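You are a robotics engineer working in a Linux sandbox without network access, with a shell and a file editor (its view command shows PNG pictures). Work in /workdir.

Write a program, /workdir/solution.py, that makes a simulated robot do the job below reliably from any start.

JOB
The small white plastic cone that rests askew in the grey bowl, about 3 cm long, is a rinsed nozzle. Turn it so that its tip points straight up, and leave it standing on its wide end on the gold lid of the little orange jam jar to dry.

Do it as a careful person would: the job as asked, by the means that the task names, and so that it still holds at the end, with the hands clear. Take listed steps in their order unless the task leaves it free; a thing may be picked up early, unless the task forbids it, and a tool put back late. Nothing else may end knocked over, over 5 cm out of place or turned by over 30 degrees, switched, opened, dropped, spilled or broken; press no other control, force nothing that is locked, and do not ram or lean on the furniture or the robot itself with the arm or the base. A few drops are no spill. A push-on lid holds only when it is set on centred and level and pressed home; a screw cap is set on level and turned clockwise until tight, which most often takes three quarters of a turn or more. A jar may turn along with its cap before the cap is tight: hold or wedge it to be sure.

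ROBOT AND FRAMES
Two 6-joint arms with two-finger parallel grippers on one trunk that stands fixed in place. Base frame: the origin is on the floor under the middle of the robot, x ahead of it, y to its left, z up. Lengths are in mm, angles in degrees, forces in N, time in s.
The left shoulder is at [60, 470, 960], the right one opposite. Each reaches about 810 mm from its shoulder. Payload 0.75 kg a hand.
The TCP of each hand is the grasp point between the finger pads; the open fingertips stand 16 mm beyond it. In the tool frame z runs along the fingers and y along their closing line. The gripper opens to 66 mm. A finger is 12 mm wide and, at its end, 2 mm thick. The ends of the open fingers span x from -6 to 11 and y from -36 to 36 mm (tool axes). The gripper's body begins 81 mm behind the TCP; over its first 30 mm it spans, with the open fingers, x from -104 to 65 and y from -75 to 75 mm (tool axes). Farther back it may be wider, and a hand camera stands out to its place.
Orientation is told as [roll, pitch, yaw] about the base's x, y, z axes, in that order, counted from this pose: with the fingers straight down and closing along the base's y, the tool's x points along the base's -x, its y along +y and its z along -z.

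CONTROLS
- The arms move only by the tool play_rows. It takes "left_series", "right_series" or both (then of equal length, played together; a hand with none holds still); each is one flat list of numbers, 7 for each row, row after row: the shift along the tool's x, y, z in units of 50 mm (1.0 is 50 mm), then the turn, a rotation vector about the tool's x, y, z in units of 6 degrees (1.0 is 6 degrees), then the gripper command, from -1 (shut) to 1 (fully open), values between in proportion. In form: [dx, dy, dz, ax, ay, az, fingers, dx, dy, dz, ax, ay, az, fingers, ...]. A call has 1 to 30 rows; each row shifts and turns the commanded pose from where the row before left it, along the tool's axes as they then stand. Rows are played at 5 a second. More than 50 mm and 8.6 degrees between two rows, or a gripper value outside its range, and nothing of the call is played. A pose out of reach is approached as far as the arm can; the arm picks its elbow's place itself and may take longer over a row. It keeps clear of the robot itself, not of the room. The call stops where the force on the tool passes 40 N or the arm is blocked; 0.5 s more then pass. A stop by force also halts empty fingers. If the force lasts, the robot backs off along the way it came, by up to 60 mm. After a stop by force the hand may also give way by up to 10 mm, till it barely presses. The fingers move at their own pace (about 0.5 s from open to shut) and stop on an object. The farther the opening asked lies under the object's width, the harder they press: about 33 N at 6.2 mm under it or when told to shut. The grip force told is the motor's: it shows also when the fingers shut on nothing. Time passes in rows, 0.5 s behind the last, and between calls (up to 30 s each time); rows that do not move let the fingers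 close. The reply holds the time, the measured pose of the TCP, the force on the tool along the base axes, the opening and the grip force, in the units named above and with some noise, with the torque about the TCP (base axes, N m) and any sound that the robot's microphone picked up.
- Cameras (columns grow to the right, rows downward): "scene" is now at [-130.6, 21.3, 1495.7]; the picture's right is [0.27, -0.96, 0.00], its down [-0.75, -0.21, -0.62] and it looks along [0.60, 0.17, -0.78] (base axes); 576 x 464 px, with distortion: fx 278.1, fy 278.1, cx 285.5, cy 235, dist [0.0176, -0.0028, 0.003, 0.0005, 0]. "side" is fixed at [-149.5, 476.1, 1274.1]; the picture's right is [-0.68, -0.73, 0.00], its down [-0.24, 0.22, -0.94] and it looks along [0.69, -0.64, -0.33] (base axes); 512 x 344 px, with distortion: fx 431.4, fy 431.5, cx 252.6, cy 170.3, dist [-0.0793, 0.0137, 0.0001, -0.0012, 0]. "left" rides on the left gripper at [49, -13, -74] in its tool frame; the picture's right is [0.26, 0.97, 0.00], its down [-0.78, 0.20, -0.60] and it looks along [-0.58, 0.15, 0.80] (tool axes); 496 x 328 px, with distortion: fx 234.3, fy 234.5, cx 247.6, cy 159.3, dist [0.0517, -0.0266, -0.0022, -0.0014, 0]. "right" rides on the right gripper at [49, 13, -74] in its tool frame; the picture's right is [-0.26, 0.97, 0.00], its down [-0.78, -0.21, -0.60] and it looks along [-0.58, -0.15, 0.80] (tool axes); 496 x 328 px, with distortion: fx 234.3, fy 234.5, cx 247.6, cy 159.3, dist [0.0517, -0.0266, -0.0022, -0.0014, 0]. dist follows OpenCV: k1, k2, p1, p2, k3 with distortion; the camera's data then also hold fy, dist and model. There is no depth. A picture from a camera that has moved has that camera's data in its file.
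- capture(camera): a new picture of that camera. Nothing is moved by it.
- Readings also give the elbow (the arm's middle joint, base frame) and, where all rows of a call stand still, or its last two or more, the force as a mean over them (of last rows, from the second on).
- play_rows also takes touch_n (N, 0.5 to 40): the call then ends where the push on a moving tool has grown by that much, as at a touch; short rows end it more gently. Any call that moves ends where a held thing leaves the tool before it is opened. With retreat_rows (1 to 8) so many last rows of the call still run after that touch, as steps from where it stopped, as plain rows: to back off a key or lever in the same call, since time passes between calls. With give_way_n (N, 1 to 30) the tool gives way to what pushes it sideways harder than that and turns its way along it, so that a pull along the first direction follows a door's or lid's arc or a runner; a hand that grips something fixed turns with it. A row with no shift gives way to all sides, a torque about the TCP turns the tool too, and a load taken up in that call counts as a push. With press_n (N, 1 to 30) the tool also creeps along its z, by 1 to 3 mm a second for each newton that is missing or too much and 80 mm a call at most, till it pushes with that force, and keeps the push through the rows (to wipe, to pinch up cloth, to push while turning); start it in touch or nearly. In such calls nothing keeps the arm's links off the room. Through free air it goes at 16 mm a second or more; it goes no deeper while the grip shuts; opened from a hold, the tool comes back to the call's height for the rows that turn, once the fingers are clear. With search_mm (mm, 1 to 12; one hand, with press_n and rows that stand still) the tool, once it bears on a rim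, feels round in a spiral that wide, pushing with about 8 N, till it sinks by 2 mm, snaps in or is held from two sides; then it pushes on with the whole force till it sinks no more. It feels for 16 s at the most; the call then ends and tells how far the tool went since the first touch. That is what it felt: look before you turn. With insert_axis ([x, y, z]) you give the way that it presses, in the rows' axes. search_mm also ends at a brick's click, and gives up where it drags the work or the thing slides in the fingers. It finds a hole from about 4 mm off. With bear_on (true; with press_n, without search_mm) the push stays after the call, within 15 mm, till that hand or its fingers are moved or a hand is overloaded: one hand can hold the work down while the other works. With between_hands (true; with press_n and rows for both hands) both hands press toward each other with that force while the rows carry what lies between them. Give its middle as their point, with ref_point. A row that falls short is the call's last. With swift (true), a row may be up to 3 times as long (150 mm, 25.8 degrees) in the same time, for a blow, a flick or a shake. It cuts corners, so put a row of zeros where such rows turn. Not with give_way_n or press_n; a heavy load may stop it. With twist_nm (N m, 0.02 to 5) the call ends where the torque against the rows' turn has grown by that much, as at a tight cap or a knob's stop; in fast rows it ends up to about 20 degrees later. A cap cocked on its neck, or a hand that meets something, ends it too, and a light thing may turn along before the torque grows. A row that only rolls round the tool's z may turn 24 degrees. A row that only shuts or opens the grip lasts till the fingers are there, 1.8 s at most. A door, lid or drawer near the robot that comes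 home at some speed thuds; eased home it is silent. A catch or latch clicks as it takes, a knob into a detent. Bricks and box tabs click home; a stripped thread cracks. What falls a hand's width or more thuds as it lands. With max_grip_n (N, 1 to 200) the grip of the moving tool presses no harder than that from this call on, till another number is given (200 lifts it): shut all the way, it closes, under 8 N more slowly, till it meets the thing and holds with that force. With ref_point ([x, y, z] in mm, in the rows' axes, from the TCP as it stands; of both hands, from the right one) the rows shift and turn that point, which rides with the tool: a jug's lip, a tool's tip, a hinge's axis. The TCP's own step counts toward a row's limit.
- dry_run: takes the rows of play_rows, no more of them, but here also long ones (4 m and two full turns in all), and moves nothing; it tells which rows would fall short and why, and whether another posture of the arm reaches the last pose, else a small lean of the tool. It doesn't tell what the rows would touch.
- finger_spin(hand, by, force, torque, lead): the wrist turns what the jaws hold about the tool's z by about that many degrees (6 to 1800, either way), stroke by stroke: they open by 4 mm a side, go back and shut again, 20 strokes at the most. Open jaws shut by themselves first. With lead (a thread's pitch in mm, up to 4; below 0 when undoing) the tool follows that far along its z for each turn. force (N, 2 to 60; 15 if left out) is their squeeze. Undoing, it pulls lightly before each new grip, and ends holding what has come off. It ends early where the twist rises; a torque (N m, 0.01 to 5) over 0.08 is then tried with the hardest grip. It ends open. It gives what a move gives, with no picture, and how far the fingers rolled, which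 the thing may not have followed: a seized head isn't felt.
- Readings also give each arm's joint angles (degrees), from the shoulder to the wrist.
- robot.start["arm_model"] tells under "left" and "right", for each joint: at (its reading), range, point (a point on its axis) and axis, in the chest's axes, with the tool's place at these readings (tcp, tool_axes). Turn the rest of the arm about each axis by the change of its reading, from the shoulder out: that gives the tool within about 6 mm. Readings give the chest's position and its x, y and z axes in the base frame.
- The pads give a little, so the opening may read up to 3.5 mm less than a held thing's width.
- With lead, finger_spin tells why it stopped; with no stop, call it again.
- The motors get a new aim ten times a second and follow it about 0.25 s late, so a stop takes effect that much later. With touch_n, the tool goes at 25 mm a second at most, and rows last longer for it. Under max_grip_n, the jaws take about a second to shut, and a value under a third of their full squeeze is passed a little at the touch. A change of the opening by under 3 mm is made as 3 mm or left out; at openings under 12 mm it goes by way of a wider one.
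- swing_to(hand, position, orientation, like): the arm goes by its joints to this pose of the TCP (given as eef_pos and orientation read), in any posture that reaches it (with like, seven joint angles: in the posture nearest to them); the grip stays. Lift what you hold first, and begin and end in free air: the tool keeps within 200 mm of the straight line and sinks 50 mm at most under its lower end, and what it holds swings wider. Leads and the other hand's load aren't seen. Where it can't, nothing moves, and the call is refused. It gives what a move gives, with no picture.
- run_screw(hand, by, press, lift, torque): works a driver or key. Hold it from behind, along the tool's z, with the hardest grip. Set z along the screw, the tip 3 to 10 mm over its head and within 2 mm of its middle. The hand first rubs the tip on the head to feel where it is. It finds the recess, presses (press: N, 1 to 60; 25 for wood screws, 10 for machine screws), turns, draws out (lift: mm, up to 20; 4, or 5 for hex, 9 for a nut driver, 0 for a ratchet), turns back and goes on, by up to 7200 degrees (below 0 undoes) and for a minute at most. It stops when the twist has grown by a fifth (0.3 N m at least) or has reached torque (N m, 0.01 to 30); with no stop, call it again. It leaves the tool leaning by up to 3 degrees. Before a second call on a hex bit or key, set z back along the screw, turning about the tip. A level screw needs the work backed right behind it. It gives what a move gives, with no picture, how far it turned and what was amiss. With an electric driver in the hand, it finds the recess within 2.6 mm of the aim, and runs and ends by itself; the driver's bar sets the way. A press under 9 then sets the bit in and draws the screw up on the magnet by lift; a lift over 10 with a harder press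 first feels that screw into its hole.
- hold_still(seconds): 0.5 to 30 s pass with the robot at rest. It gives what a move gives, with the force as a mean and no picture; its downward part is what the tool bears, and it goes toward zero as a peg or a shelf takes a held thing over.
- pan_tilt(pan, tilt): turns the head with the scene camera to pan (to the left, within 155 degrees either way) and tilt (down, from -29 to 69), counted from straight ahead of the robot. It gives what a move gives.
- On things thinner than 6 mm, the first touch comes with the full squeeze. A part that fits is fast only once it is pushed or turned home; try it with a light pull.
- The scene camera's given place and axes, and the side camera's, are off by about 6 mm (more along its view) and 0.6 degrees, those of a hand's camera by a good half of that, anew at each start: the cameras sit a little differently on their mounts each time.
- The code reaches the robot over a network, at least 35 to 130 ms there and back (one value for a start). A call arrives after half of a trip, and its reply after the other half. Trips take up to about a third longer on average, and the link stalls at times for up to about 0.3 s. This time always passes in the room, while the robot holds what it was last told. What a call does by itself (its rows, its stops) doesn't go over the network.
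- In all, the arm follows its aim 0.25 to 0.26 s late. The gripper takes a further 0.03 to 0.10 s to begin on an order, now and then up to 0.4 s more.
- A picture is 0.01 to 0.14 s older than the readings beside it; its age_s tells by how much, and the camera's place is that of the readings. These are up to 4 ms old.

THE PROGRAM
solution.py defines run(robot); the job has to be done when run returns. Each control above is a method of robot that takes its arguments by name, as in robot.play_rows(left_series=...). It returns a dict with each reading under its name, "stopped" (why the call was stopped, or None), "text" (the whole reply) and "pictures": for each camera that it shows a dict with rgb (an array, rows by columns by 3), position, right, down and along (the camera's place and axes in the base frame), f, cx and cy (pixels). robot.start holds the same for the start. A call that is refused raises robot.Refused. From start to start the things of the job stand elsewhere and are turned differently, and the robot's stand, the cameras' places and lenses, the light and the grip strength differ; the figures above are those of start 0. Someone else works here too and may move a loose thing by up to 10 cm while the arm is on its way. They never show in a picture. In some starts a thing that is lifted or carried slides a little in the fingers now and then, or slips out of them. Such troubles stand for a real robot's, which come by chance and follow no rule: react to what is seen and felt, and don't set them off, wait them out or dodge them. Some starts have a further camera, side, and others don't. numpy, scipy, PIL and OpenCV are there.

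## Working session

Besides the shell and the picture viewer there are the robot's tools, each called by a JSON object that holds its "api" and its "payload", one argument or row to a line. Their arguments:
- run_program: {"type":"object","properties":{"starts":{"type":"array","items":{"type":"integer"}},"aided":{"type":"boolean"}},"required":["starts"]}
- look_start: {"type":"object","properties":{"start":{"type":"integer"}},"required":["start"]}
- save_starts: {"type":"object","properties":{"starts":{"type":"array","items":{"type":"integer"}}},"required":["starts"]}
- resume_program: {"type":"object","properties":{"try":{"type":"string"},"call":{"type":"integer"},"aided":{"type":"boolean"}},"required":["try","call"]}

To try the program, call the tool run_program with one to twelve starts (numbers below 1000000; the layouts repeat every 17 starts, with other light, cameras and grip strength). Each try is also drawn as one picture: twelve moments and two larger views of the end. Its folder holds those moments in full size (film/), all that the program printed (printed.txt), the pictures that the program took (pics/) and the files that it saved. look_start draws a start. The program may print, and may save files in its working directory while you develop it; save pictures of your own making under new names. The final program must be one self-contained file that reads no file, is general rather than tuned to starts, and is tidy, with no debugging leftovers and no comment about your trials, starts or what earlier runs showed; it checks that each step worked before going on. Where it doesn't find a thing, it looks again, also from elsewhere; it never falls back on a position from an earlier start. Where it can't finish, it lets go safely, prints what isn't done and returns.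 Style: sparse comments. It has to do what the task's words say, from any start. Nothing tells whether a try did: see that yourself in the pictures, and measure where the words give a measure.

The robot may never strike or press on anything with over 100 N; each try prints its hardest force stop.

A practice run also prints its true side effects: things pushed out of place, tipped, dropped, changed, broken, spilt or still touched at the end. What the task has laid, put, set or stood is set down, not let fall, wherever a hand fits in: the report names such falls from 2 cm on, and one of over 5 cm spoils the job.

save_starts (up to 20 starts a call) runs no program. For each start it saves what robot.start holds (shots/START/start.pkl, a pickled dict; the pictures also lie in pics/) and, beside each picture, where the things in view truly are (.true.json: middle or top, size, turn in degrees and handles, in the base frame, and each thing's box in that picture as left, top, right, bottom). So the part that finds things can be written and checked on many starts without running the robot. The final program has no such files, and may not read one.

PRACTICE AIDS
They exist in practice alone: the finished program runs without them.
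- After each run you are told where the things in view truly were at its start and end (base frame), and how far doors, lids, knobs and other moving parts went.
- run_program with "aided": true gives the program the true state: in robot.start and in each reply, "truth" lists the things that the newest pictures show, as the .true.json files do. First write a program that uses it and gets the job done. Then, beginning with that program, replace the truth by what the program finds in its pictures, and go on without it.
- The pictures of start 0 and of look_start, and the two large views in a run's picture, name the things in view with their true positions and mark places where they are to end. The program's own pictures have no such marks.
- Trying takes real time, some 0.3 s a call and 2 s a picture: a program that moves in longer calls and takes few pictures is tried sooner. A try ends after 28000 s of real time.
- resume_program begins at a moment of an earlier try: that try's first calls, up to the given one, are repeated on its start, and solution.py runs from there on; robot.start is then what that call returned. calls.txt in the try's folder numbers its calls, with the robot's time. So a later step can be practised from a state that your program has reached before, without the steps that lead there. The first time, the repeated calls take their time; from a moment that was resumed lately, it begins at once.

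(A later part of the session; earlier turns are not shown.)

```bash
cd /workdir && sed -n 791,1243p solution.py
```

```text
                plan = rating, (heading, lean)
    return plan


def sight(arm, tool, target, things):
    """How far the camera's line of sight to a target stays from the things."""
    eye = tool(arm.mount.p)
    return things.gap(target + np.arange(24, 100, 3)[:, None] * unit(eye - target)).min()


def plan_pick(arm, nozzle, things, outlook):
    """The rating, the lean and the hand's pose of the best grip; outlook(lean) rates what can follow it."""
    standing = nozzle.R[2, 2] > 0.6
    leans, rolls = (range(8, 49, 5), range(0, 360, 10)) if standing else (range(60, 161, 5), range(-30, 31, 10))
    middle, plan = nozzle(GRIP_HEIGHT * UP), (-np.inf, None, None)
    # Where nothing else fits, the fingers come down askew and turn a lying nozzle as they shut.
    for askew in (0,) if standing else (0, 25, -25):
        R = swivel(askew) @ pointing(nozzle.R[:, 2])
        for lean, roll in grid(leans, rolls):
            tool = Pose(middle - GRIP_HEIGHT * R[:, 2], R @ swivel(roll)) @ grip(lean).inverse()
            rating = rate_pose(arm, tool, things)
            if rating > -np.inf:
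                hidden = max(6 - sight(arm, backed(tool, NEAR), middle, things), 0)
                rating += outlook(lean) - hidden / 4 - 40 * abs(tool.R[2, 1]) - abs(askew) / 2
                if rating > plan[0]:
                    plan = rating, lean, tool
        if plan[2]:
            break
    return plan


class Job:
    def __init__(self, robot):
        self.robot = robot
        self.arms = [Arm(robot, "left"), Arm(robot, "right")]
        self.rim = self.lid = self.first_view = self.back = None
        self.held = None
        self.last_at = None
        self.left_on = None
        self.wrong_places = []
        self.head_turns = 0
        self.swings = [0, -35, 35, -70, 70]

    def park(self, arm):
        goal = Pose([330, 450 * arm.sign, 1120], TOOL_DOWN)
        if length(arm.pose.p - goal.p) > 30:
            arm.travel(goal, SAFE_HEIGHT)

    def use(self, arm):
        if arm is not self.arm:
            self.park(self.arm)
        self.arm = arm

    def best_arm(self, place, extra=0):
        """The arm that best reaches both a place and the jar, and the distance that it needs."""
        needs = [arm.reserve + max(length((place - arm.shoulder)[:2]) + extra,
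                                   min(length((self.lid.p - arm.shoulder)[:2]), 700)) for arm in self.arms]
        return self.arms[np.argmin(needs)], min(needs)

    def surroundings(self, counter, rim_slack, lid_slack):
        return Surroundings(counter, self.rim, self.lid, self.back, rim_slack, lid_slack)

    def around_jar(self):
        return self.surroundings(self.lid @ Pose(-JAR_HEIGHT * UP), 12, 0)

    def overview(self):
        return View(self.robot.capture(camera="scene")["pictures"]["scene"])

    def turn_head(self):
        pan, tilt = [(0, 50), (22, 45), (-22, 45), (0, 60), (0, 35)][self.head_turns % 5]
        self.head_turns += 1
        self.robot.pan_tilt(pan=pan, tilt=tilt)

    def best_place(self, view, rate, height, least):
        places = grid(np.arange(220, 700, 4), span(600, 4), [COUNTER + height])
        ratings = rate(view, places)
        for wrong in self.wrong_places:
            ratings -= 0.06 * (np.linalg.norm(places - wrong, axis=1) < 40)
        return Pose(places[ratings.argmax()]) if ratings.max() > least else None

    def find_things(self):
        """Clears the head's view, finds the bowl and the jar in it, and gives it."""
        for arm in sorted(self.arms, key=lambda arm: arm is not self.arm):
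            self.park(arm)
        trusted = self.lid and all(length(self.lid.p - wrong) > 40 for wrong in self.wrong_places)
        for least in (0.2, 0.19, 0.18, 0.17, 0.15, 0.12):
            view = self.overview()
            rim = self.best_place(view, rate_bowls, RIM_HEIGHT, least + 0.08)
            # With the nozzle on it the lid barely shows from here.
            lid = self.best_place(view, rate_lids, JAR_HEIGHT, least) or (self.lid if trusted else None)
            if rim and lid:
                self.rim, self.lid = rim, lid
                if not self.first_view:
                    self.first_view, self.back = view, rim.p[0] + CLEAR_DEPTH
                return view
            self.turn_head()
        raise Trouble("the bowl or the jar does not show")

    def look_at(self, target, distance, stances):
        """Looks at a target with the open hand, in that stance in which the least is in the way."""
        arm, things = self.arm, self.surroundings(Pose(COUNTER * UP), 0, 0)
        poses = [pose for pose in (arm.looking_at(target, distance, *stance) for stance in stances) if pose]
        poses = [pose for pose in poses if things.gap(pose(arm.body[0])).min() > 10]
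        if not poses:
            return None
        if arm.width < 60:
            arm.fingers(66)
        arm.travel(max(poses, key=lambda pose: min(sight(arm, pose, target, things), 12)), SAFE_HEIGHT)
        return arm.look()

    def see_rim(self, view, search):
        rim = find_rim(view, self.rim, search)
        self.rim = rim or self.rim
        return rim is not None

    def see_lid(self, view, search):
        lid = find_lid(view, self.lid, search)
        self.lid = lid or self.lid
        return lid is not None

    def inside_bowl(self, view):
        view.free = view.free * view.region(self.rim(circle(40) * RIM_RADIUS), -4)
        return view

    def only_counter(self, view):
        self.see_rim(view, 22)
        self.see_lid(view, 21)
        jar = np.vstack([body_points(JAR), body_points(NOZZLE)])
        return view.without(self.rim(body_points(BOWL_OUTSIDE)), 2).without(self.lid(jar), 2)

    def search_bowl(self):
        self.use(self.best_arm(self.rim.p, 40)[0])
        views = []
        for roll in (-38, 38, 0):
            view = self.look_at(self.rim.p - 28 * UP, 190, [(0, 0, roll)])
            if view and not self.see_rim(view, 30 if views else 44):
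                self.wrong_places.append(self.rim.p)
                raise Trouble("the bowl is not where it was seen")
            views += [self.inside_bowl(view).within(self.rim)] if view else []
        if not views:
            self.wrong_places.append(self.rim.p)
            raise Trouble("the hand cannot look into the bowl")
        nozzle, score = find_in_bowl(views)
        each = [outline_score([view], NOZZLE, nozzle.p[None], nozzle.R[None, :, 2])[0] for view in views]
        if score > 0.5 and min(each) > 0.35:
            return self.rim @ nozzle
        if max(each) > 0.6:
            raise Trouble("the nozzle does not lie still")
        return None

    def search_lid(self):
        """Looks from the side, since from above a standing nozzle is hard to tell from a lying one."""
        seen = 0
        for swing, lean in ((0, 28), (40, 28), (-40, 28), (0, 10)):
            view = self.look_at(self.lid.p + 10 * UP, 170, [(swing, lean)])
            if view and self.see_lid(view, 120):
                nozzle, seen = find_loose(view, self.lid, 18, 1.5), seen + 1
                if nozzle or seen == 2:
                    return nozzle
        if not seen:
            self.left_on = None
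            self.wrong_places.append(self.lid.p)
            raise Trouble("the jar is not where it was seen")
        return None

    def search_counter(self, place):
        """Looks down on the counter about a place, and then from the side at whatever shows white there."""
        place = np.r_[min(place[0], self.back - 40), place[1], COUNTER]
        self.use(self.best_arm(place)[0])
        view = self.look_at(place + 10 * UP, 210, [(swing, lean) for lean in (0, 25) for swing in self.swings])
        spots = white_spots(self.only_counter(view), Pose(place), 100) if view else []
        for spot in (spot for spot in spots if spot[0] < self.back):
            view = self.look_at(spot + 10 * UP, 170, [(swing, lean) for lean in (28, 10) for swing in self.swings])
            nozzle = view and find_loose(self.only_counter(view), Pose(spot), 24, 8)
            if nozzle:
                return nozzle
        return None

    def strays(self, view):
        """Places on the counter where something small and white has turned up."""
        places = grid(np.arange(160, self.back, 3), span(600, 3), [COUNTER + 10])
        places = places[np.linalg.norm((places - self.rim.p)[:, :2], axis=1) < 450]
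        earlier = np.max([rate_whites(self.first_view, places + by) for by in [0, *circle(6) * 7]], 0)
        ratings = rate_whites(view, places) - 1.5 * earlier.clip(0)
        return peaks(places, ratings, 0.12, 3)

    def searches(self, view):
        """Searches one place after the other, the likeliest first. Yields what was found there, and on what."""
        if self.left_on == "lid":
            yield self.search_lid(), "lid"
        if self.left_on == "counter":
            yield self.search_counter(self.last_at), "counter"
        self.left_on = None
        for place in self.strays(view) if self.last_at is not None else []:
            yield self.search_counter(place), "counter"
        yield self.search_bowl(), "bowl"
        middle = self.rim.p if self.last_at is None else self.last_at
        yield self.search_counter(middle), "counter"
        self.use(self.best_arm(self.lid.p)[0])
        yield self.search_lid(), "lid"
        for place in middle + circle(6) * 140:
            yield self.search_counter(place), "counter"

    def find_nozzle(self, view):
        """Gives the nozzle's pose as the working arm sees it, and what it rests on."""
        for nozzle, support in self.searches(view):
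            if nozzle:
                self.left_on, self.last_at = support, nozzle.p
                return nozzle, support
        self.swings.append(self.swings.pop(0))
        raise Trouble("the nozzle does not show")

    def outlook(self, arm):
        """Rates a lean of the grip by how well the nozzle can then be stood on the lid."""
        return lru_cache(None)(lambda lean: max(plan_place(arm, grip(lean), self.lid, self.around_jar())[0], -25))

    def choose_grip(self, nozzle, support):
        """Picks the arm, and gives the lean and the hand's pose of its grip."""
        floor = Pose(nozzle(body_points(NOZZLE))[:, 2].min() * UP)
        things = {"bowl": self.surroundings(self.rim @ Pose(-RIM_HEIGHT * UP), 0, 12),
                  "lid": self.surroundings(floor.shifted(-JAR_HEIGHT * UP), 6, -3),
                  "counter": self.surroundings(floor, 2, 4)}[support]
        arm, plan = self.arm, plan_pick(self.arm, nozzle, things, self.outlook(self.arm))
        if plan[0] < -8:
            other = self.arms[arm is self.arms[0]]
            second = plan_pick(other, nozzle, things, self.outlook(other))
            if second[0] > plan[0]:
                arm, plan = other, second
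        if plan[2] is None:
            raise Trouble("the fingers find no way to the nozzle")
        self.use(arm)
        return plan[1:]

    def follow(self, nozzle, in_bowl, near):
        """The nozzle's pose in a new picture, taken on the way to it."""
        view = self.arm.look()
        if in_bowl:
            in_rim = self.rim.inverse() @ nozzle
            if not near and not self.see_rim(view, 22):
                raise Trouble("the bowl has moved")
            nozzle = self.rim @ in_rim
            seen, score = refine_along(self.inside_bowl(view), NOZZLE, nozzle, 1.5, 0.4, 1)
        else:
            start = nozzle if near else find_shifted(view, nozzle, 16)
            seen, score = refine_along(view, NOZZLE, start, 1.5, 1.5, 1)
        if score < 0.4 or length(seen.p - nozzle.p) > (5 if near or in_bowl else 25):
            raise Trouble("the nozzle has moved")
        return seen

    def take(self, nozzle, support):
        lean, tool = self.choose_grip(nozzle, support)
        arm, near = self.arm, False
        arm.fingers(OPENING)
        for _ in range(6):
            if near:
                arm.travel(backed(tool, NEAR), CARRY_HEIGHT, 12)
            else:
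                arm.travel(arm.raised(backed(tool, FAR), 0), CARRY_HEIGHT, 20)
            seen = self.follow(nozzle, support == "bowl", near)
            moved, nozzle = seen.p - nozzle.p, seen
            tool = tool.shifted(moved)
            if near:
                break
            near = length(moved) < 2.5
        else:
            raise Trouble("the nozzle does not lie still")
        arm.move(backed(tool, 8), 8)
        arm.settle(tool, 1.5, 5)
        arm.fingers(0, max_grip_n=GRIP_FORCE)
        self.held = grip(lean)
        self.check_hold()
        self.left_on = None
        arm.move(arm.raised(backed(tool, 25), CARRY_HEIGHT), 15)

    def holding(self):
        if self.held and not 5 < self.arm.width < 24:
            self.held, self.last_at = None, self.arm.pose.p
        return self.held is not None

    def check_hold(self):
        if not self.holding():
            raise Trouble("the nozzle is not between the fingers")

    def look_holding(self, anywhere=True):
        """Takes a picture, updates how the nozzle sits in the hand, and masks it."""
        self.check_hold()
        view = self.arm.look()
        held, score = find_in_hand(view, self.held, anywhere)
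        if score > 0.45:
            self.held = held
        return view.without((view.tool @ self.held)(body_points(NOZZLE)))

    def find_lid_again(self, R):
        """Looks for the jar from farther off, and then with the head."""
        arm, last = self.arm, self.lid.p
        for slant in (0.27, 0.55):
            arm.travel(arm.raised(arm.aiming(R, last, 260, slant), SAFE_HEIGHT), CARRY_HEIGHT, 20)
            if self.see_lid(self.look_holding(), 130):
                return
        self.wrong_places.append(last)
        self.find_things()

    def hover(self):
        """Brings the nozzle to the lid in stages, as long as each look bears out the one before.

        Gives the pose that sets it down, or None where this grip does not allow one.
        """
        arm, stage, turned = self.arm, 0, None
        for _ in range(16):
            if stage < 2:
                _, stance = plan_place(arm, self.held, self.lid, self.around_jar(), turned)
                if stance is None:
                    return None
            tool = set_on(self.lid, self.held, *stance)
            if stage == 3:
                return tool
            turned, upright = tool.R, self.lid.R @ swivel(stance[0], min(stance[1], 35)) @ TOOL_DOWN
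            if stage < 2:
                arm.travel(arm.raised(arm.aiming(upright, self.lid.p, (185, 150)[stage], 0.3), 0), CARRY_HEIGHT, 20)
            else:
                arm.travel(backed(tool, 16), CARRY_HEIGHT, 12)
            lid, held = self.lid, self.held
            view = self.look_holding()
            if not (stage == 2 and self.see_lid(view, 0) or self.see_lid(view, 120)):
                self.find_lid_again(upright)
            moved = length(self.lid.p - lid.p)
            if moved > 30:
                stage = 0
            elif angle(self.held.R[:, 2], held.R[:, 2]) > 6:
                stage = 1
            elif moved < (30, 6, 8)[stage]:
                stage += 1
        raise Trouble("the jar does not stand still")

    def release(self, support):
        for _ in range(3):
            self.arm.fingers(OPENING)
            if self.arm.width > OPENING - 4:
                break
        pose = self.arm.pose
        self.held, self.left_on, self.last_at = None, support, pose.p
        self.arm.move(self.arm.raised(backed(pose, 15), 0), 8)
        self.arm.move(self.arm.raised(backed(pose, FAR), 0), 15)

    def stand_on_lid(self):
        """Stands the held nozzle on the lid. False if it has to be gripped anew first."""
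        self.look_holding()
        for _ in range(3):
            tool = self.hover()
            if tool is None:
                break
            self.arm.lower(tool, 2.5)
            seen = self.see_lid(self.look_holding(anywhere=False), 0)
            nozzle = self.lid.inverse() @ self.arm.pose @ self.held
            if seen and length(nozzle(-ROCK * UP)[:2]) < 7 and nozzle.p[2] < 9:
                self.release("lid")
                return True
            self.arm.move(self.arm.raised(backed(self.arm.pose, 30), 0), 12)
        return False

    def is_done(self, nozzle):
        """Whether the nozzle stands upright, with all of its wide end on the lid."""
        on_lid = self.lid.inverse() @ nozzle
        return length(on_lid.p[:2]) < 10 and angle(on_lid.R[:, 2], UP) < 20

    def free_spots(self):
        """Bare places on the counter, the handiest for a new grip first."""
        view, (front, back) = self.first_view, sorted([self.rim.p[0], self.lid.p[0]])
        spots = grid(np.arange(front - 10, back + 20, 15), span(500, 15), [COUNTER])
        bare = np.ones(len(spots), bool)
        for image, within in ((view.yellow + view.red, 0.25), (view.grey, 0.5)):
            wood = np.nanmedian(view.at(image, self.lid.p * [1, 1, 0] + circle(24) * 70 + COUNTER * UP))
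            patches = view.at(image, spots[:, None] + np.vstack([circle(16) * 45, circle(8) * 20]))
            bare &= np.sum(np.nan_to_num(np.abs(patches - wood), nan=9) > within, 1) < 3
        for thing, room in ((self.rim, 130), (self.lid, 85)):
            bare &= np.linalg.norm((spots - thing.p)[:, :2], axis=1) > room
        return sorted((spot for spot in spots[bare] if length((spot - self.arm.shoulder)[:2]) < 650),
                      key=lambda spot: self.best_arm(spot, 20)[1] + 0.3 * length(spot - self.arm.pose.p))

    def plan_aside(self, spot):
        """A pose that stands the nozzle on a spot of the counter, or else lays it there as suits the next grip."""
        things = self.surroundings(spot, 12, 12)
        _, stance = plan_place(self.arm, self.held, spot, things)
        if stance:
            return set_on(spot, self.held, *stance)
        taker = self.best_arm(spot.p)[0]
        outlook = self.outlook(taker)
        tools = [set_on(spot, self.held, heading, lean_of(self.held) - LYING + off)
                 for heading in range(-180, 180, 20) for off in (0, 20)]
        ratings = [rate_pose(self.arm, tool, things) for tool in tools]
        ratings = [rating / 2 + plan_pick(taker, tool @ self.held, things, outlook)[0] if rating > -np.inf else rating
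                   for tool, rating in zip(tools, ratings)]
        return tools[np.argmax(ratings)] if max(ratings) > -np.inf else None

    def put_aside(self):
        """Sets the nozzle down on the counter, or else back in the bowl."""
        arm = self.arm
        arm.move(arm.raised(arm.pose, CARRY_HEIGHT), 15)
        self.look_holding()
        for spot in self.free_spots()[:24:4]:
            tool = self.plan_aside(Pose(spot))
            if tool:
                support = "counter"
                break
        else:
            support, floor = "bowl", self.rim @ Pose(BOWL_INSIDE[0, 0] * UP)
            out = self.rim.p - arm.shoulder
            tool = set_on(floor, self.held, np.degrees(np.arctan2(out[1], out[0])), 15)
        arm.travel(backed(tool, 25), CARRY_HEIGHT, 20)
        self.check_hold()
        arm.lower(tool, 8)
        self.release(support)

    def attempt(self):
        """One go at the job from wherever the nozzle is. True once it is seen standing on the lid."""
        view = self.find_things()
        if not self.holding():
            nozzle, support = self.find_nozzle(view)
            if support == "lid" and self.is_done(nozzle):
                return True
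            self.take(nozzle, support)
        if not self.stand_on_lid():
            self.put_aside()
            return False
        nozzle = self.search_lid()
        return nozzle is not None and self.is_done(nozzle)

    def withdraw(self):
        if self.holding():
            self.put_aside()
        self.park(self.arm)
        return True

    def keep_trying(self, step, times):
        for _ in range(times):
            try:
                if step():
                    return True
            except (Trouble, self.robot.Refused) as trouble:
                print(f"Setback: {trouble}.")
                self.holding()
        return False


def run(robot):
    job = Job(robot)
    done = job.keep_trying(job.attempt, 9)
    clear = job.keep_trying(job.withdraw, 3)
    print("The nozzle stands on the lid." if done else "Not done: the nozzle does not stand on the lid.")
    if not clear:
        print("Not done: the hand could not be taken away.")
```

{"api": "run_program", "payload": {
  "starts": [114,115,116,117,118,119,120,121,122,123,124,125]
}}

```text
start 114: the program ran to its end; ended at 92 s after 47 calls; force stops 0; side effects: none; picture: runs/017_start114/film.png
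truly, at the start (base frame, mm): sealant nozzle middle [466.0, -88.0, 873.0], turned 179.0 degrees; apricot jam jar middle [368.0, -200.0, 872.0], turned 151.0 degrees; bowl middle [460.0, -63.0, 880.0], turned -180.0 degrees; back ring key middle [466.0, -363.0, 856.0], slid to -0.0 (shut 0.0, open 2.0); hob power key middle [466.0, -308.0, 856.0], slid to -0.0 (shut 0.0, open 2.0); front ring key middle [466.0, -418.0, 856.0], slid to -0.0 (shut 0.0, open 2.0); hob minus key middle [466.0, -473.0, 856.0], slid to -0.0 (shut 0.0, open 2.0)
truly, at the end (base frame, mm): sealant nozzle middle [368.0, -198.0, 907.0], turned 75.0 degrees; apricot jam jar middle [368.0, -200.0, 872.0], turned 151.0 degrees; hob minus key middle [466.0, -473.0, 856.0], slid to -0.0 (shut 0.0, open 2.0); front ring key middle [466.0, -418.0, 856.0], slid to -0.0 (shut 0.0, open 2.0); hob plus key middle [466.0, -528.0, 856.0], slid to -0.0 (shut 0.0, open 2.0); back ring key middle [466.0, -363.0, 856.0], slid to -0.0 (shut 0.0, open 2.0); hob power key middle [466.0, -308.0, 856.0], slid to -0.0 (shut 0.0, open 2.0)
truly, parts that move: back ring key slides from 0 (shut) to 2 (open) mm: -0 at the start, -0 to -0 on the way, -0 at the end; hob power key slides from 0 (shut) to 2 (open) mm: -0 at the start, -0 to -0 on the way, -0 at the end; front ring key slides from 0 (shut) to 2 (open) mm: -0 at the start, -0 to -0 on the way, -0 at the end; hob minus key slides from 0 (shut) to 2 (open) mm: -0 at the start, -0 to -0 on the way, -0 at the end; cutlery drawer slides from 0 (shut) to 350 (open) mm: 0 at the start, 0 to 0 on the way, 0 at the end; right sink cupboard door turns from 0 (shut) to 100 (open) degrees: 0 at the start, 0 to 0 on the way, 0 at the end; hob plus key slides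 from 0 (shut) to 2 (open) mm: -0 at the start, -0 to -0 on the way, -0 at the end
The nozzle stands on the lid.

start 115: the program ran to its end; ended at 93 s after 50 calls; force stops 0; side effects: none; picture: runs/017_start115/film.png
truly, at the start (base frame, mm): sealant nozzle middle [416.0, -2.0, 873.0], turned 179.0 degrees; apricot jam jar middle [384.0, -159.0, 872.0], turned 159.0 degrees; bowl middle [410.0, 23.0, 880.0], turned 180.0 degrees; hob power key middle [416.0, -258.0, 856.0], slid to -0.0 (shut 0.0, open 2.0); back ring key middle [416.0, -313.0, 856.0], slid to -0.0 (shut 0.0, open 2.0); front ring key middle [416.0, -368.0, 856.0], slid to -0.0 (shut 0.0, open 2.0); hob minus key middle [416.0, -423.0, 856.0], slid to -0.0 (shut 0.0, open 2.0); hob plus key middle [416.0, -478.0, 856.0], slid to -0.0 (shut 0.0, open 2.0)
truly, at the end (base frame, mm): sealant nozzle middle [384.0, -158.0, 907.0], turned 113.0 degrees; apricot jam jar middle [384.0, -159.0, 872.0], turned 159.0 degrees; hob plus key middle [416.0, -478.0, 856.0], slid to -0.0 (shut 0.0, open 2.0); hob minus key middle [416.0, -423.0, 856.0], slid to -0.0 (shut 0.0, open 2.0); front ring key middle [416.0, -368.0, 856.0], slid to -0.0 (shut 0.0, open 2.0); back ring key middle [416.0, -313.0, 856.0], slid to -0.0 (shut 0.0, open 2.0); hob power key middle [416.0, -258.0, 856.0], slid to -0.0 (shut 0.0, open 2.0)
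truly, parts that move: hob power key slides from 0 (shut) to 2 (open) mm: -0 at the start, -0 to -0 on the way, -0 at the end; back ring key slides from 0 (shut) to 2 (open) mm: -0 at the start, -0 to -0 on the way, -0 at the end; front ring key slides from 0 (shut) to 2 (open) mm: -0 at the start, -0 to -0 on the way, -0 at the end; hob minus key slides from 0 (shut) to 2 (open) mm: -0 at the start, -0 to -0 on the way, -0 at the end; hob plus key slides from 0 (shut) to 2 (open) mm: -0 at the start, -0 to -0 on the way, -0 at the end; cutlery drawer slides from 0 (shut) to 350 (open) mm: 0 at the start, 0 to 0 on the way, 0 at the end; right sink cupboard door turns from 0 (shut) to 100 (open) degrees: 0 at the start, 0 to 0 on the way, 0 at the end
The nozzle stands on the lid.

start 116: the program ran to its end; ended at 96 s after 52 calls; force stops 0; side effects: none; picture: runs/017_start116/film.png
truly, at the start (base frame, mm): sealant nozzle middle [366.0, -118.0, 873.0], turned 179.0 degrees; apricot jam jar middle [290.0, -210.0, 872.0], turned -152.0 degrees; back ring key middle [366.0, -363.0, 856.0], slid to -0.0 (shut 0.0, open 2.0); front ring key middle [366.0, -418.0, 856.0], slid to -0.0 (shut 0.0, open 2.0); hob power key middle [366.0, -308.0, 856.0], slid to -0.0 (shut 0.0, open 2.0); hob minus key middle [366.0, -473.0, 856.0], slid to -0.0 (shut 0.0, open 2.0); tap spout middle [714.0, 473.0, 902.0], turned to 0.0 degrees (shut -28.0, open 28.0); hob plus key middle [366.0, -528.0, 856.0], slid to -0.0 (shut 0.0, open 2.0); kitchen tap middle [756.0, 514.0, 943.0], turned to -0.0 degrees (shut 0.0, open 28.0); bowl middle [360.0, -93.0, 880.0], turned -180.0 degrees
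truly, at the end (base frame, mm): sealant nozzle middle [293.0, -211.0, 907.0], turned 59.0 degrees; apricot jam jar middle [290.0, -210.0, 872.0], turned -153.0 degrees; hob minus key middle [366.0, -473.0, 856.0], slid to -0.0 (shut 0.0, open 2.0); front ring key middle [366.0, -418.0, 856.0], slid to -0.0 (shut 0.0, open 2.0); hob plus key middle [366.0, -528.0, 856.0], slid to -0.0 (shut 0.0, open 2.0); back ring key middle [366.0, -363.0, 856.0], slid to -0.0 (shut 0.0, open 2.0); hob power key middle [366.0, -308.0, 856.0], slid to -0.0 (shut 0.0, open 2.0); cutlery drawer middle [438.0, -377.0, 712.0], slid to 0.0 (shut 0.0, open 350.0); bowl middle [360.0, -93.0, 880.0], turned -180.0 degrees; tap spout middle [714.0, 473.0, 902.0], turned to 0.0 degrees (shut -28.0, open 28.0)
truly, parts that move: back ring key slides from 0 (shut) to 2 (open) mm: -0 at the start, -0 to -0 on the way, -0 at the end; front ring key slides from 0 (shut) to 2 (open) mm: -0 at the start, -0 to -0 on the way, -0 at the end; hob power key slides from 0 (shut) to 2 (open) mm: -0 at the start, -0 to -0 on the way, -0 at the end; hob minus key slides from 0 (shut) to 2 (open) mm: -0 at the start, -0 to -0 on the way, -0 at the end; tap spout turns from -28 (shut) to 28 (open) degrees: 0 at the start, 0 to 0 on the way, 0 at the end; hob plus key slides from 0 (shut) to 2 (open) mm: -0 at the start, -0 to -0 on the way, -0 at the end; kitchen tap turns from 0 (shut) to 28 (open) degrees: -0 at the start, -0 to -0 on the way, -0 at the end; cutlery drawer slides from 0 (shut) to 350 (open) mm: 0 at the start, 0 to 0 on the way, 0 at the end
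The nozzle stands on the lid.

start 117: the program ran to its end; ended at 84 s after 48 calls; force stops 0; side effects: none; picture: runs/017_start117/film.png
truly, at the start (base frame, mm): sealant nozzle middle [366.0, 192.0, 873.0], turned 179.0 degrees; apricot jam jar middle [346.0, 56.0, 872.0], turned 144.0 degrees; bowl middle [360.0, 217.0, 880.0], turned 180.0 degrees; hob power key middle [366.0, -308.0, 856.0], slid to -0.0 (shut 0.0, open 2.0); back ring key middle [366.0, -363.0, 856.0], slid to -0.0 (shut 0.0, open 2.0); dish rack middle [703.0, -12.0, 988.0], turned -90.0 degrees
truly, at the end (base frame, mm): sealant nozzle middle [349.0, 55.0, 907.0], turned -160.0 degrees; apricot jam jar middle [346.0, 56.0, 872.0], turned 144.0 degrees; hob minus key middle [366.0, -473.0, 856.0], slid to -0.0 (shut 0.0, open 2.0); front ring key middle [366.0, -418.0, 856.0], slid to -0.0 (shut 0.0, open 2.0); hob plus key middle [366.0, -528.0, 856.0], slid to -0.0 (shut 0.0, open 2.0); back ring key middle [366.0, -363.0, 856.0], slid to -0.0 (shut 0.0, open 2.0); hob power key middle [366.0, -308.0, 856.0], slid to -0.0 (shut 0.0, open 2.0); bowl middle [360.0, 217.0, 880.0], turned -179.0 degrees; cutlery drawer middle [438.0, -377.0, 712.0], slid to 0.0 (shut 0.0, open 350.0); tap spout middle [715.0, 473.0, 902.0], turned to 0.0 degrees (shut -28.0, open 28.0)
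truly, parts that move: hob power key slides from 0 (shut) to 2 (open) mm: -0 at the start, -0 to -0 on the way, -0 at the end; back ring key slides from 0 (shut) to 2 (open) mm: -0 at the start, -0 to -0 on the way, -0 at the end; tap spout turns from -28 (shut) to 28 (open) degrees: 0 at the start, 0 to 0 on the way, 0 at the end; front ring key slides from 0 (shut) to 2 (open) mm: -0 at the start, -0 to -0 on the way, -0 at the end; cutlery drawer slides from 0 (shut) to 350 (open) mm: 0 at the start, 0 to 0 on the way, 0 at the end; hob minus key slides from 0 (shut) to 2 (open) mm: -0 at the start, -0 to -0 on the way, -0 at the end; hob plus key slides from 0 (shut) to 2 (open) mm: -0 at the start, -0 to -0 on the way, -0 at the end
The nozzle stands on the lid.

start 118: the program ran to its end; ended at 96 s after 46 calls; force stops 0; side effects: none; picture: runs/017_start118/film.png
truly, at the start (base frame, mm): sealant nozzle middle [466.0, 203.0, 873.0], turned 179.0 degrees; apricot jam jar middle [474.0, 48.0, 872.0], turned -29.0 degrees; bowl middle [460.0, 228.0, 880.0], turned -180.0 degrees
truly, at the end (base frame, mm): sealant nozzle middle [472.0, 48.0, 907.0], turned 47.0 degrees; apricot jam jar middle [474.0, 48.0, 872.0], turned -29.0 degrees; hob minus key middle [466.0, -473.0, 856.0], slid to -0.0 (shut 0.0, open 2.0); front ring key middle [466.0, -418.0, 856.0], slid to -0.0 (shut 0.0, open 2.0); hob plus key middle [466.0, -528.0, 856.0], slid to -0.0 (shut 0.0, open 2.0); back ring key middle [466.0, -363.0, 856.0], slid to -0.0 (shut 0.0, open 2.0); bowl middle [460.0, 228.0, 880.0], turned -180.0 degrees
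truly, parts that move: tap spout turns from -28 (shut) to 28 (open) degrees: 0 at the start, 0 to 0 on the way, 0 at the end; hob power key slides from 0 (shut) to 2 (open) mm: -0 at the start, -0 to -0 on the way, -0 at the end; hob minus key slides from 0 (shut) to 2 (open) mm: -0 at the start, -0 to -0 on the way, -0 at the end; front ring key slides from 0 (shut) to 2 (open) mm: -0 at the start, -0 to -0 on the way, -0 at the end; hob plus key slides from 0 (shut) to 2 (open) mm: -0 at the start, -0 to -0 on the way, -0 at the end; back ring key slides from 0 (shut) to 2 (open) mm: -0 at the start, -0 to -0 on the way, -0 at the end
The nozzle stands on the lid.

start 119: the program ran to its end; ended at 89 s after 51 calls; force stops 0; side effects: none; picture: runs/017_start119/film.png
truly, at the start (base frame, mm): sealant nozzle middle [466.0, 174.0, 873.0], turned 179.0 degrees; apricot jam jar middle [447.0, -78.0, 872.0], turned -70.0 degrees; bowl middle [460.0, 199.0, 880.0], turned -180.0 degrees; hob power key middle [466.0, -358.0, 856.0], slid to -0.0 (shut 0.0, open 2.0)
truly, at the end (base frame, mm): sealant nozzle middle [442.0, -79.0, 907.0], turned 165.0 degrees; apricot jam jar middle [446.0, -78.0, 872.0], turned -70.0 degrees; front ring key middle [466.0, -468.0, 856.0], slid to -0.0 (shut 0.0, open 2.0); back ring key middle [466.0, -413.0, 856.0], slid to -0.0 (shut 0.0, open 2.0); hob minus key middle [466.0, -523.0, 856.0], slid to -0.0 (shut 0.0, open 2.0); hob power key middle [466.0, -358.0, 856.0], slid to -0.0 (shut 0.0, open 2.0); hob plus key middle [466.0, -578.0, 856.0], slid to -0.0 (shut 0.0, open 2.0); bowl middle [458.0, 196.0, 880.0], turned -174.0 degrees
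truly, parts that move: hob power key slides from 0 (shut) to 2 (open) mm: -0 at the start, -0 to -0 on the way, -0 at the end; back ring key slides from 0 (shut) to 2 (open) mm: -0 at the start, -0 to -0 on the way, -0 at the end; hob minus key slides from 0 (shut) to 2 (open) mm: -0 at the start, -0 to -0 on the way, -0 at the end; hob plus key slides from 0 (shut) to 2 (open) mm: -0 at the start, -0 to -0 on the way, -0 at the end; tap spout turns from -28 (shut) to 28 (open) degrees: 0 at the start, 0 to 0 on the way, 0 at the end; front ring key slides from 0 (shut) to 2 (open) mm: -0 at the start, -0 to -0 on the way, -0 at the end; cutlery drawer slides from 0 (shut) to 350 (open) mm: 0 at the start, 0 to 0 on the way, 0 at the end
The nozzle stands on the lid.

start 120: the program ran to its end; ended at 97 s after 49 calls; force stops 0; side effects: none; picture: runs/017_start120/film.png
truly, at the start (base frame, mm): sealant nozzle middle [416.0, 219.0, 873.0], turned 179.0 degrees; apricot jam jar middle [462.0, 74.0, 872.0], turned 49.0 degrees; bowl middle [410.0, 244.0, 880.0], turned -180.0 degrees; hob power key middle [416.0, -308.0, 856.0], slid to -0.0 (shut 0.0, open 2.0); back ring key middle [416.0, -363.0, 856.0], slid to -0.0 (shut 0.0, open 2.0); front ring key middle [416.0, -418.0, 856.0], slid to -0.0 (shut 0.0, open 2.0)
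truly, at the end (base frame, mm): sealant nozzle middle [463.0, 73.0, 907.0], turned 53.0 degrees; apricot jam jar middle [462.0, 74.0, 872.0], turned 49.0 degrees; hob minus key middle [416.0, -473.0, 856.0], slid to -0.0 (shut 0.0, open 2.0); front ring key middle [416.0, -418.0, 856.0], slid to -0.0 (shut 0.0, open 2.0); hob plus key middle [416.0, -528.0, 856.0], slid to -0.0 (shut 0.0, open 2.0); back ring key middle [416.0, -363.0, 856.0], slid to -0.0 (shut 0.0, open 2.0); hob power key middle [416.0, -308.0, 856.0], slid to -0.0 (shut 0.0, open 2.0); bowl middle [410.0, 244.0, 880.0], turned -180.0 degrees; cutlery drawer middle [488.0, -377.0, 712.0], slid to 0.0 (shut 0.0, open 350.0)
truly, parts that move: hob power key slides from 0 (shut) to 2 (open) mm: -0 at the start, -0 to -0 on the way, -0 at the end; back ring key slides from 0 (shut) to 2 (open) mm: -0 at the start, -0 to -0 on the way, -0 at the end; front ring key slides from 0 (shut) to 2 (open) mm: -0 at the start, -0 to -0 on the way, -0 at the end; hob minus key slides from 0 (shut) to 2 (open) mm: -0 at the start, -0 to -0 on the way, -0 at the end; hob plus key slides from 0 (shut) to 2 (open) mm: -0 at the start, -0 to -0 on the way, -0 at the end; cutlery drawer slides from 0 (shut) to 350 (open) mm: 0 at the start, 0 to 0 on the way, 0 at the end; tap spout turns from -28 (shut) to 28 (open) degrees: 0 at the start, 0 to 0 on the way, 0 at the end
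The nozzle stands on the lid.

start 121: the program ran to its end; ended at 93 s after 46 calls; force stops 0; side effects: none; picture: runs/017_start121/film.png
truly, at the start (base frame, mm): sealant nozzle middle [416.0, 202.0, 873.0], turned 179.0 degrees; apricot jam jar middle [394.0, 55.0, 872.0], turned 174.0 degrees; bowl middle [410.0, 227.0, 880.0], turned 180.0 degrees; hob power key middle [416.0, -308.0, 856.0], slid to -0.0 (shut 0.0, open 2.0); back ring key middle [416.0, -363.0, 856.0], slid to -0.0 (shut 0.0, open 2.0); front ring key middle [416.0, -418.0, 856.0], slid to -0.0 (shut 0.0, open 2.0)
truly, at the end (base frame, mm): sealant nozzle middle [392.0, 54.0, 907.0], turned 52.0 degrees; apricot jam jar middle [394.0, 55.0, 872.0], turned 174.0 degrees; hob minus key middle [416.0, -473.0, 856.0], slid to -0.0 (shut 0.0, open 2.0); front ring key middle [416.0, -418.0, 856.0], slid to -0.0 (shut 0.0, open 2.0); hob plus key middle [416.0, -528.0, 856.0], slid to -0.0 (shut 0.0, open 2.0); back ring key middle [416.0, -363.0, 856.0], slid to -0.0 (shut 0.0, open 2.0); hob power key middle [416.0, -308.0, 856.0], slid to -0.0 (shut 0.0, open 2.0); bowl middle [410.0, 227.0, 880.0], turned -180.0 degrees; cutlery drawer middle [488.0, -377.0, 712.0], slid to 0.0 (shut 0.0, open 350.0)
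truly, parts that move: hob power key slides from 0 (shut) to 2 (open) mm: -0 at the start, -0 to -0 on the way, -0 at the end; back ring key slides from 0 (shut) to 2 (open) mm: -0 at the start, -0 to -0 on the way, -0 at the end; front ring key slides from 0 (shut) to 2 (open) mm: -0 at the start, -0 to -0 on the way, -0 at the end; hob minus key slides from 0 (shut) to 2 (open) mm: -0 at the start, -0 to -0 on the way, -0 at the end; hob plus key slides from 0 (shut) to 2 (open) mm: -0 at the start, -0 to -0 on the way, -0 at the end; cutlery drawer slides from 0 (shut) to 350 (open) mm: 0 at the start, 0 to 0 on the way, 0 at the end; tap spout turns from -28 (shut) to 28 (open) degrees: 0 at the start, 0 to 0 on the way, 0 at the end
The nozzle stands on the lid.

start 122: the program ran to its end; ended at 211 s after 107 calls; force stops 0; side effects: none; picture: runs/017_start122/film.png
truly, at the start (base frame, mm): sealant nozzle middle [466.0, -114.0, 873.0], turned 179.0 degrees; apricot jam jar middle [501.0, -196.0, 872.0], turned 157.0 degrees; bowl middle [460.0, -89.0, 880.0], turned 180.0 degrees; hob power key middle [466.0, -308.0, 856.0], slid to -0.0 (shut 0.0, open 2.0); back ring key middle [466.0, -363.0, 856.0], slid to -0.0 (shut 0.0, open 2.0)
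truly, at the end (base frame, mm): sealant nozzle middle [500.0, -197.0, 907.0], turned 144.0 degrees; apricot jam jar middle [501.0, -196.0, 872.0], turned 157.0 degrees; hob minus key middle [466.0, -473.0, 856.0], slid to -0.0 (shut 0.0, open 2.0); front ring key middle [466.0, -418.0, 856.0], slid to -0.0 (shut 0.0, open 2.0); hob plus key middle [466.0, -528.0, 856.0], slid to -0.0 (shut 0.0, open 2.0); back ring key middle [466.0, -363.0, 856.0], slid to -0.0 (shut 0.0, open 2.0); hob power key middle [466.0, -308.0, 856.0], slid to -0.0 (shut 0.0, open 2.0)
truly, parts that move: hob power key slides from 0 (shut) to 2 (open) mm: -0 at the start, -0 to -0 on the way, -0 at the end; back ring key slides from 0 (shut) to 2 (open) mm: -0 at the start, -0 to -0 on the way, -0 at the end; cutlery drawer slides from 0 (shut) to 350 (open) mm: 0 at the start, 0 to 0 on the way, 0 at the end; right sink cupboard door turns from 0 (shut) to 100 (open) degrees: 0 at the start, 0 to 0 on the way, 0 at the end; front ring key slides from 0 (shut) to 2 (open) mm: -0 at the start, -0 to -0 on the way, -0 at the end; hob minus key slides from 0 (shut) to 2 (open) mm: -0 at the start, -0 to -0 on the way, -0 at the end; hob plus key slides from 0 (shut) to 2 (open) mm: -0 at the start, -0 to -0 on the way, -0 at the end
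The nozzle stands on the lid.

start 123: the program ran to its end; ended at 97 s after 51 calls; force stops 0; side effects: none; picture: runs/017_start123/film.png
truly, at the start (base frame, mm): sealant nozzle middle [366.0, -12.0, 873.0], turned 179.0 degrees; apricot jam jar middle [261.0, -155.0, 872.0], turned -11.0 degrees; bowl middle [360.0, 13.0, 880.0], turned 180.0 degrees; hob power key middle [366.0, -258.0, 856.0], slid to -0.0 (shut 0.0, open 2.0); back ring key middle [366.0, -313.0, 856.0], slid to -0.0 (shut 0.0, open 2.0); front ring key middle [366.0, -368.0, 856.0], slid to -0.0 (shut 0.0, open 2.0); hob minus key middle [366.0, -423.0, 856.0], slid to -0.0 (shut 0.0, open 2.0); hob plus key middle [366.0, -478.0, 856.0], slid to -0.0 (shut 0.0, open 2.0); dish rack middle [703.0, 38.0, 988.0], turned -90.0 degrees
truly, at the end (base frame, mm): sealant nozzle middle [261.0, -156.0, 907.0], turned 76.0 degrees; apricot jam jar middle [261.0, -155.0, 872.0], turned -10.0 degrees; hob minus key middle [366.0, -423.0, 856.0], slid to -0.0 (shut 0.0, open 2.0); hob plus key middle [366.0, -478.0, 856.0], slid to -0.0 (shut 0.0, open 2.0); front ring key middle [366.0, -368.0, 856.0], slid to -0.0 (shut 0.0, open 2.0); back ring key middle [366.0, -313.0, 856.0], slid to -0.0 (shut 0.0, open 2.0); hob power key middle [366.0, -258.0, 856.0], slid to -0.0 (shut 0.0, open 2.0); cutlery drawer middle [438.0, -327.0, 712.0], slid to 0.0 (shut 0.0, open 350.0); tap spout middle [715.0, 523.0, 902.0], turned to 0.0 degrees (shut -28.0, open 28.0)
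truly, parts that move: hob power key slides from 0 (shut) to 2 (open) mm: -0 at the start, -0 to -0 on the way, -0 at the end; back ring key slides from 0 (shut) to 2 (open) mm: -0 at the start, -0 to -0 on the way, -0 at the end; front ring key slides from 0 (shut) to 2 (open) mm: -0 at the start, -0 to -0 on the way, -0 at the end; hob minus key slides from 0 (shut) to 2 (open) mm: -0 at the start, -0 to -0 on the way, -0 at the end; hob plus key slides from 0 (shut) to 2 (open) mm: -0 at the start, -0 to -0 on the way, -0 at the end; tap spout turns from -28 (shut) to 28 (open) degrees: 0 at the start, 0 to 0 on the way, 0 at the end; cutlery drawer slides from 0 (shut) to 350 (open) mm: 0 at the start, 0 to 0 on the way, 0 at the end; right sink cupboard door turns from 0 (shut) to 100 (open) degrees: 0 at the start, 0 to 0 on the way, 0 at the end
The nozzle stands on the lid.

start 124: the program ran to its end; ended at 95 s after 48 calls; force stops 0; side effects: none; picture: runs/017_start124/film.png
truly, at the start (base frame, mm): sealant nozzle middle [466.0, -84.0, 873.0], turned 179.0 degrees; apricot jam jar middle [355.0, -118.0, 872.0], turned -83.0 degrees; bowl middle [460.0, -59.0, 880.0], turned -180.0 degrees; hob power key middle [466.0, -258.0, 856.0], slid to -0.0 (shut 0.0, open 2.0); back ring key middle [466.0, -313.0, 856.0], slid to -0.0 (shut 0.0, open 2.0); front ring key middle [466.0, -368.0, 856.0], slid to -0.0 (shut 0.0, open 2.0); hob minus key middle [466.0, -423.0, 856.0], slid to -0.0 (shut 0.0, open 2.0); hob plus key middle [466.0, -478.0, 856.0], slid to -0.0 (shut 0.0, open 2.0)
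truly, at the end (base frame, mm): sealant nozzle middle [355.0, -117.0, 907.0], turned 85.0 degrees; apricot jam jar middle [355.0, -118.0, 872.0], turned -83.0 degrees; hob plus key middle [466.0, -478.0, 856.0], slid to -0.0 (shut 0.0, open 2.0); hob minus key middle [466.0, -423.0, 856.0], slid to -0.0 (shut 0.0, open 2.0); front ring key middle [466.0, -368.0, 856.0], slid to -0.0 (shut 0.0, open 2.0); hob power key middle [466.0, -258.0, 856.0], slid to -0.0 (shut 0.0, open 2.0)
truly, parts that move: hob power key slides from 0 (shut) to 2 (open) mm: -0 at the start, -0 to -0 on the way, -0 at the end; back ring key slides from 0 (shut) to 2 (open) mm: -0 at the start, -0 to -0 on the way, -0 at the end; front ring key slides from 0 (shut) to 2 (open) mm: -0 at the start, -0 to -0 on the way, -0 at the end; hob minus key slides from 0 (shut) to 2 (open) mm: -0 at the start, -0 to -0 on the way, -0 at the end; hob plus key slides from 0 (shut) to 2 (open) mm: -0 at the start, -0 to -0 on the way, -0 at the end; cutlery drawer slides from 0 (shut) to 350 (open) mm: 0 at the start, 0 to 0 on the way, 0 at the end
The nozzle stands on the lid.

start 125: the program ran to its end; ended at 105 s after 49 calls; force stops 0; side effects: none; picture: runs/017_start125/film.png
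truly, at the start (base frame, mm): sealant nozzle middle [426.0, 65.0, 873.0], turned 179.0 degrees; apricot jam jar middle [392.0, -34.0, 872.0], turned -14.0 degrees; bowl middle [420.0, 90.0, 880.0], turned 180.0 degrees; back ring key middle [466.0, -363.0, 856.0], slid to -0.0 (shut 0.0, open 2.0)
truly, at the end (base frame, mm): sealant nozzle middle [394.0, -35.0, 907.0], turned 47.0 degrees; apricot jam jar middle [393.0, -37.0, 872.0], turned -15.0 degrees; hob minus key middle [466.0, -473.0, 856.0], slid to -0.0 (shut 0.0, open 2.0); front ring key middle [466.0, -418.0, 856.0], slid to -0.0 (shut 0.0, open 2.0); hob plus key middle [466.0, -528.0, 856.0], slid to -0.0 (shut 0.0, open 2.0); back ring key middle [466.0, -363.0, 856.0], slid to -0.0 (shut 0.0, open 2.0); hob power key middle [466.0, -308.0, 856.0], slid to -0.0 (shut 0.0, open 2.0); bowl middle [420.0, 90.0, 880.0], turned 180.0 degrees
truly, parts that move: back ring key slides from 0 (shut) to 2 (open) mm: -0 at the start, -0 to -0 on the way, -0 at the end; hob minus key slides from 0 (shut) to 2 (open) mm: -0 at the start, -0 to -0 on the way, -0 at the end; front ring key slides from 0 (shut) to 2 (open) mm: -0 at the start, -0 to -0 on the way, -0 at the end; hob power key slides from 0 (shut) to 2 (open) mm: -0 at the start, -0 to -0 on the way, -0 at the end; right sink cupboard door turns from 0 (shut) to 100 (open) degrees: 0 at the start, 0 to 0 on the way, 0 at the end; cutlery drawer slides from 0 (shut) to 350 (open) mm: 0 at the start, 0 to 0 on the way, 0 at the end; hob plus key slides from 0 (shut) to 2 (open) mm: -0 at the start, -0 to -0 on the way, -0 at the end
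The nozzle stands on the lid.
```

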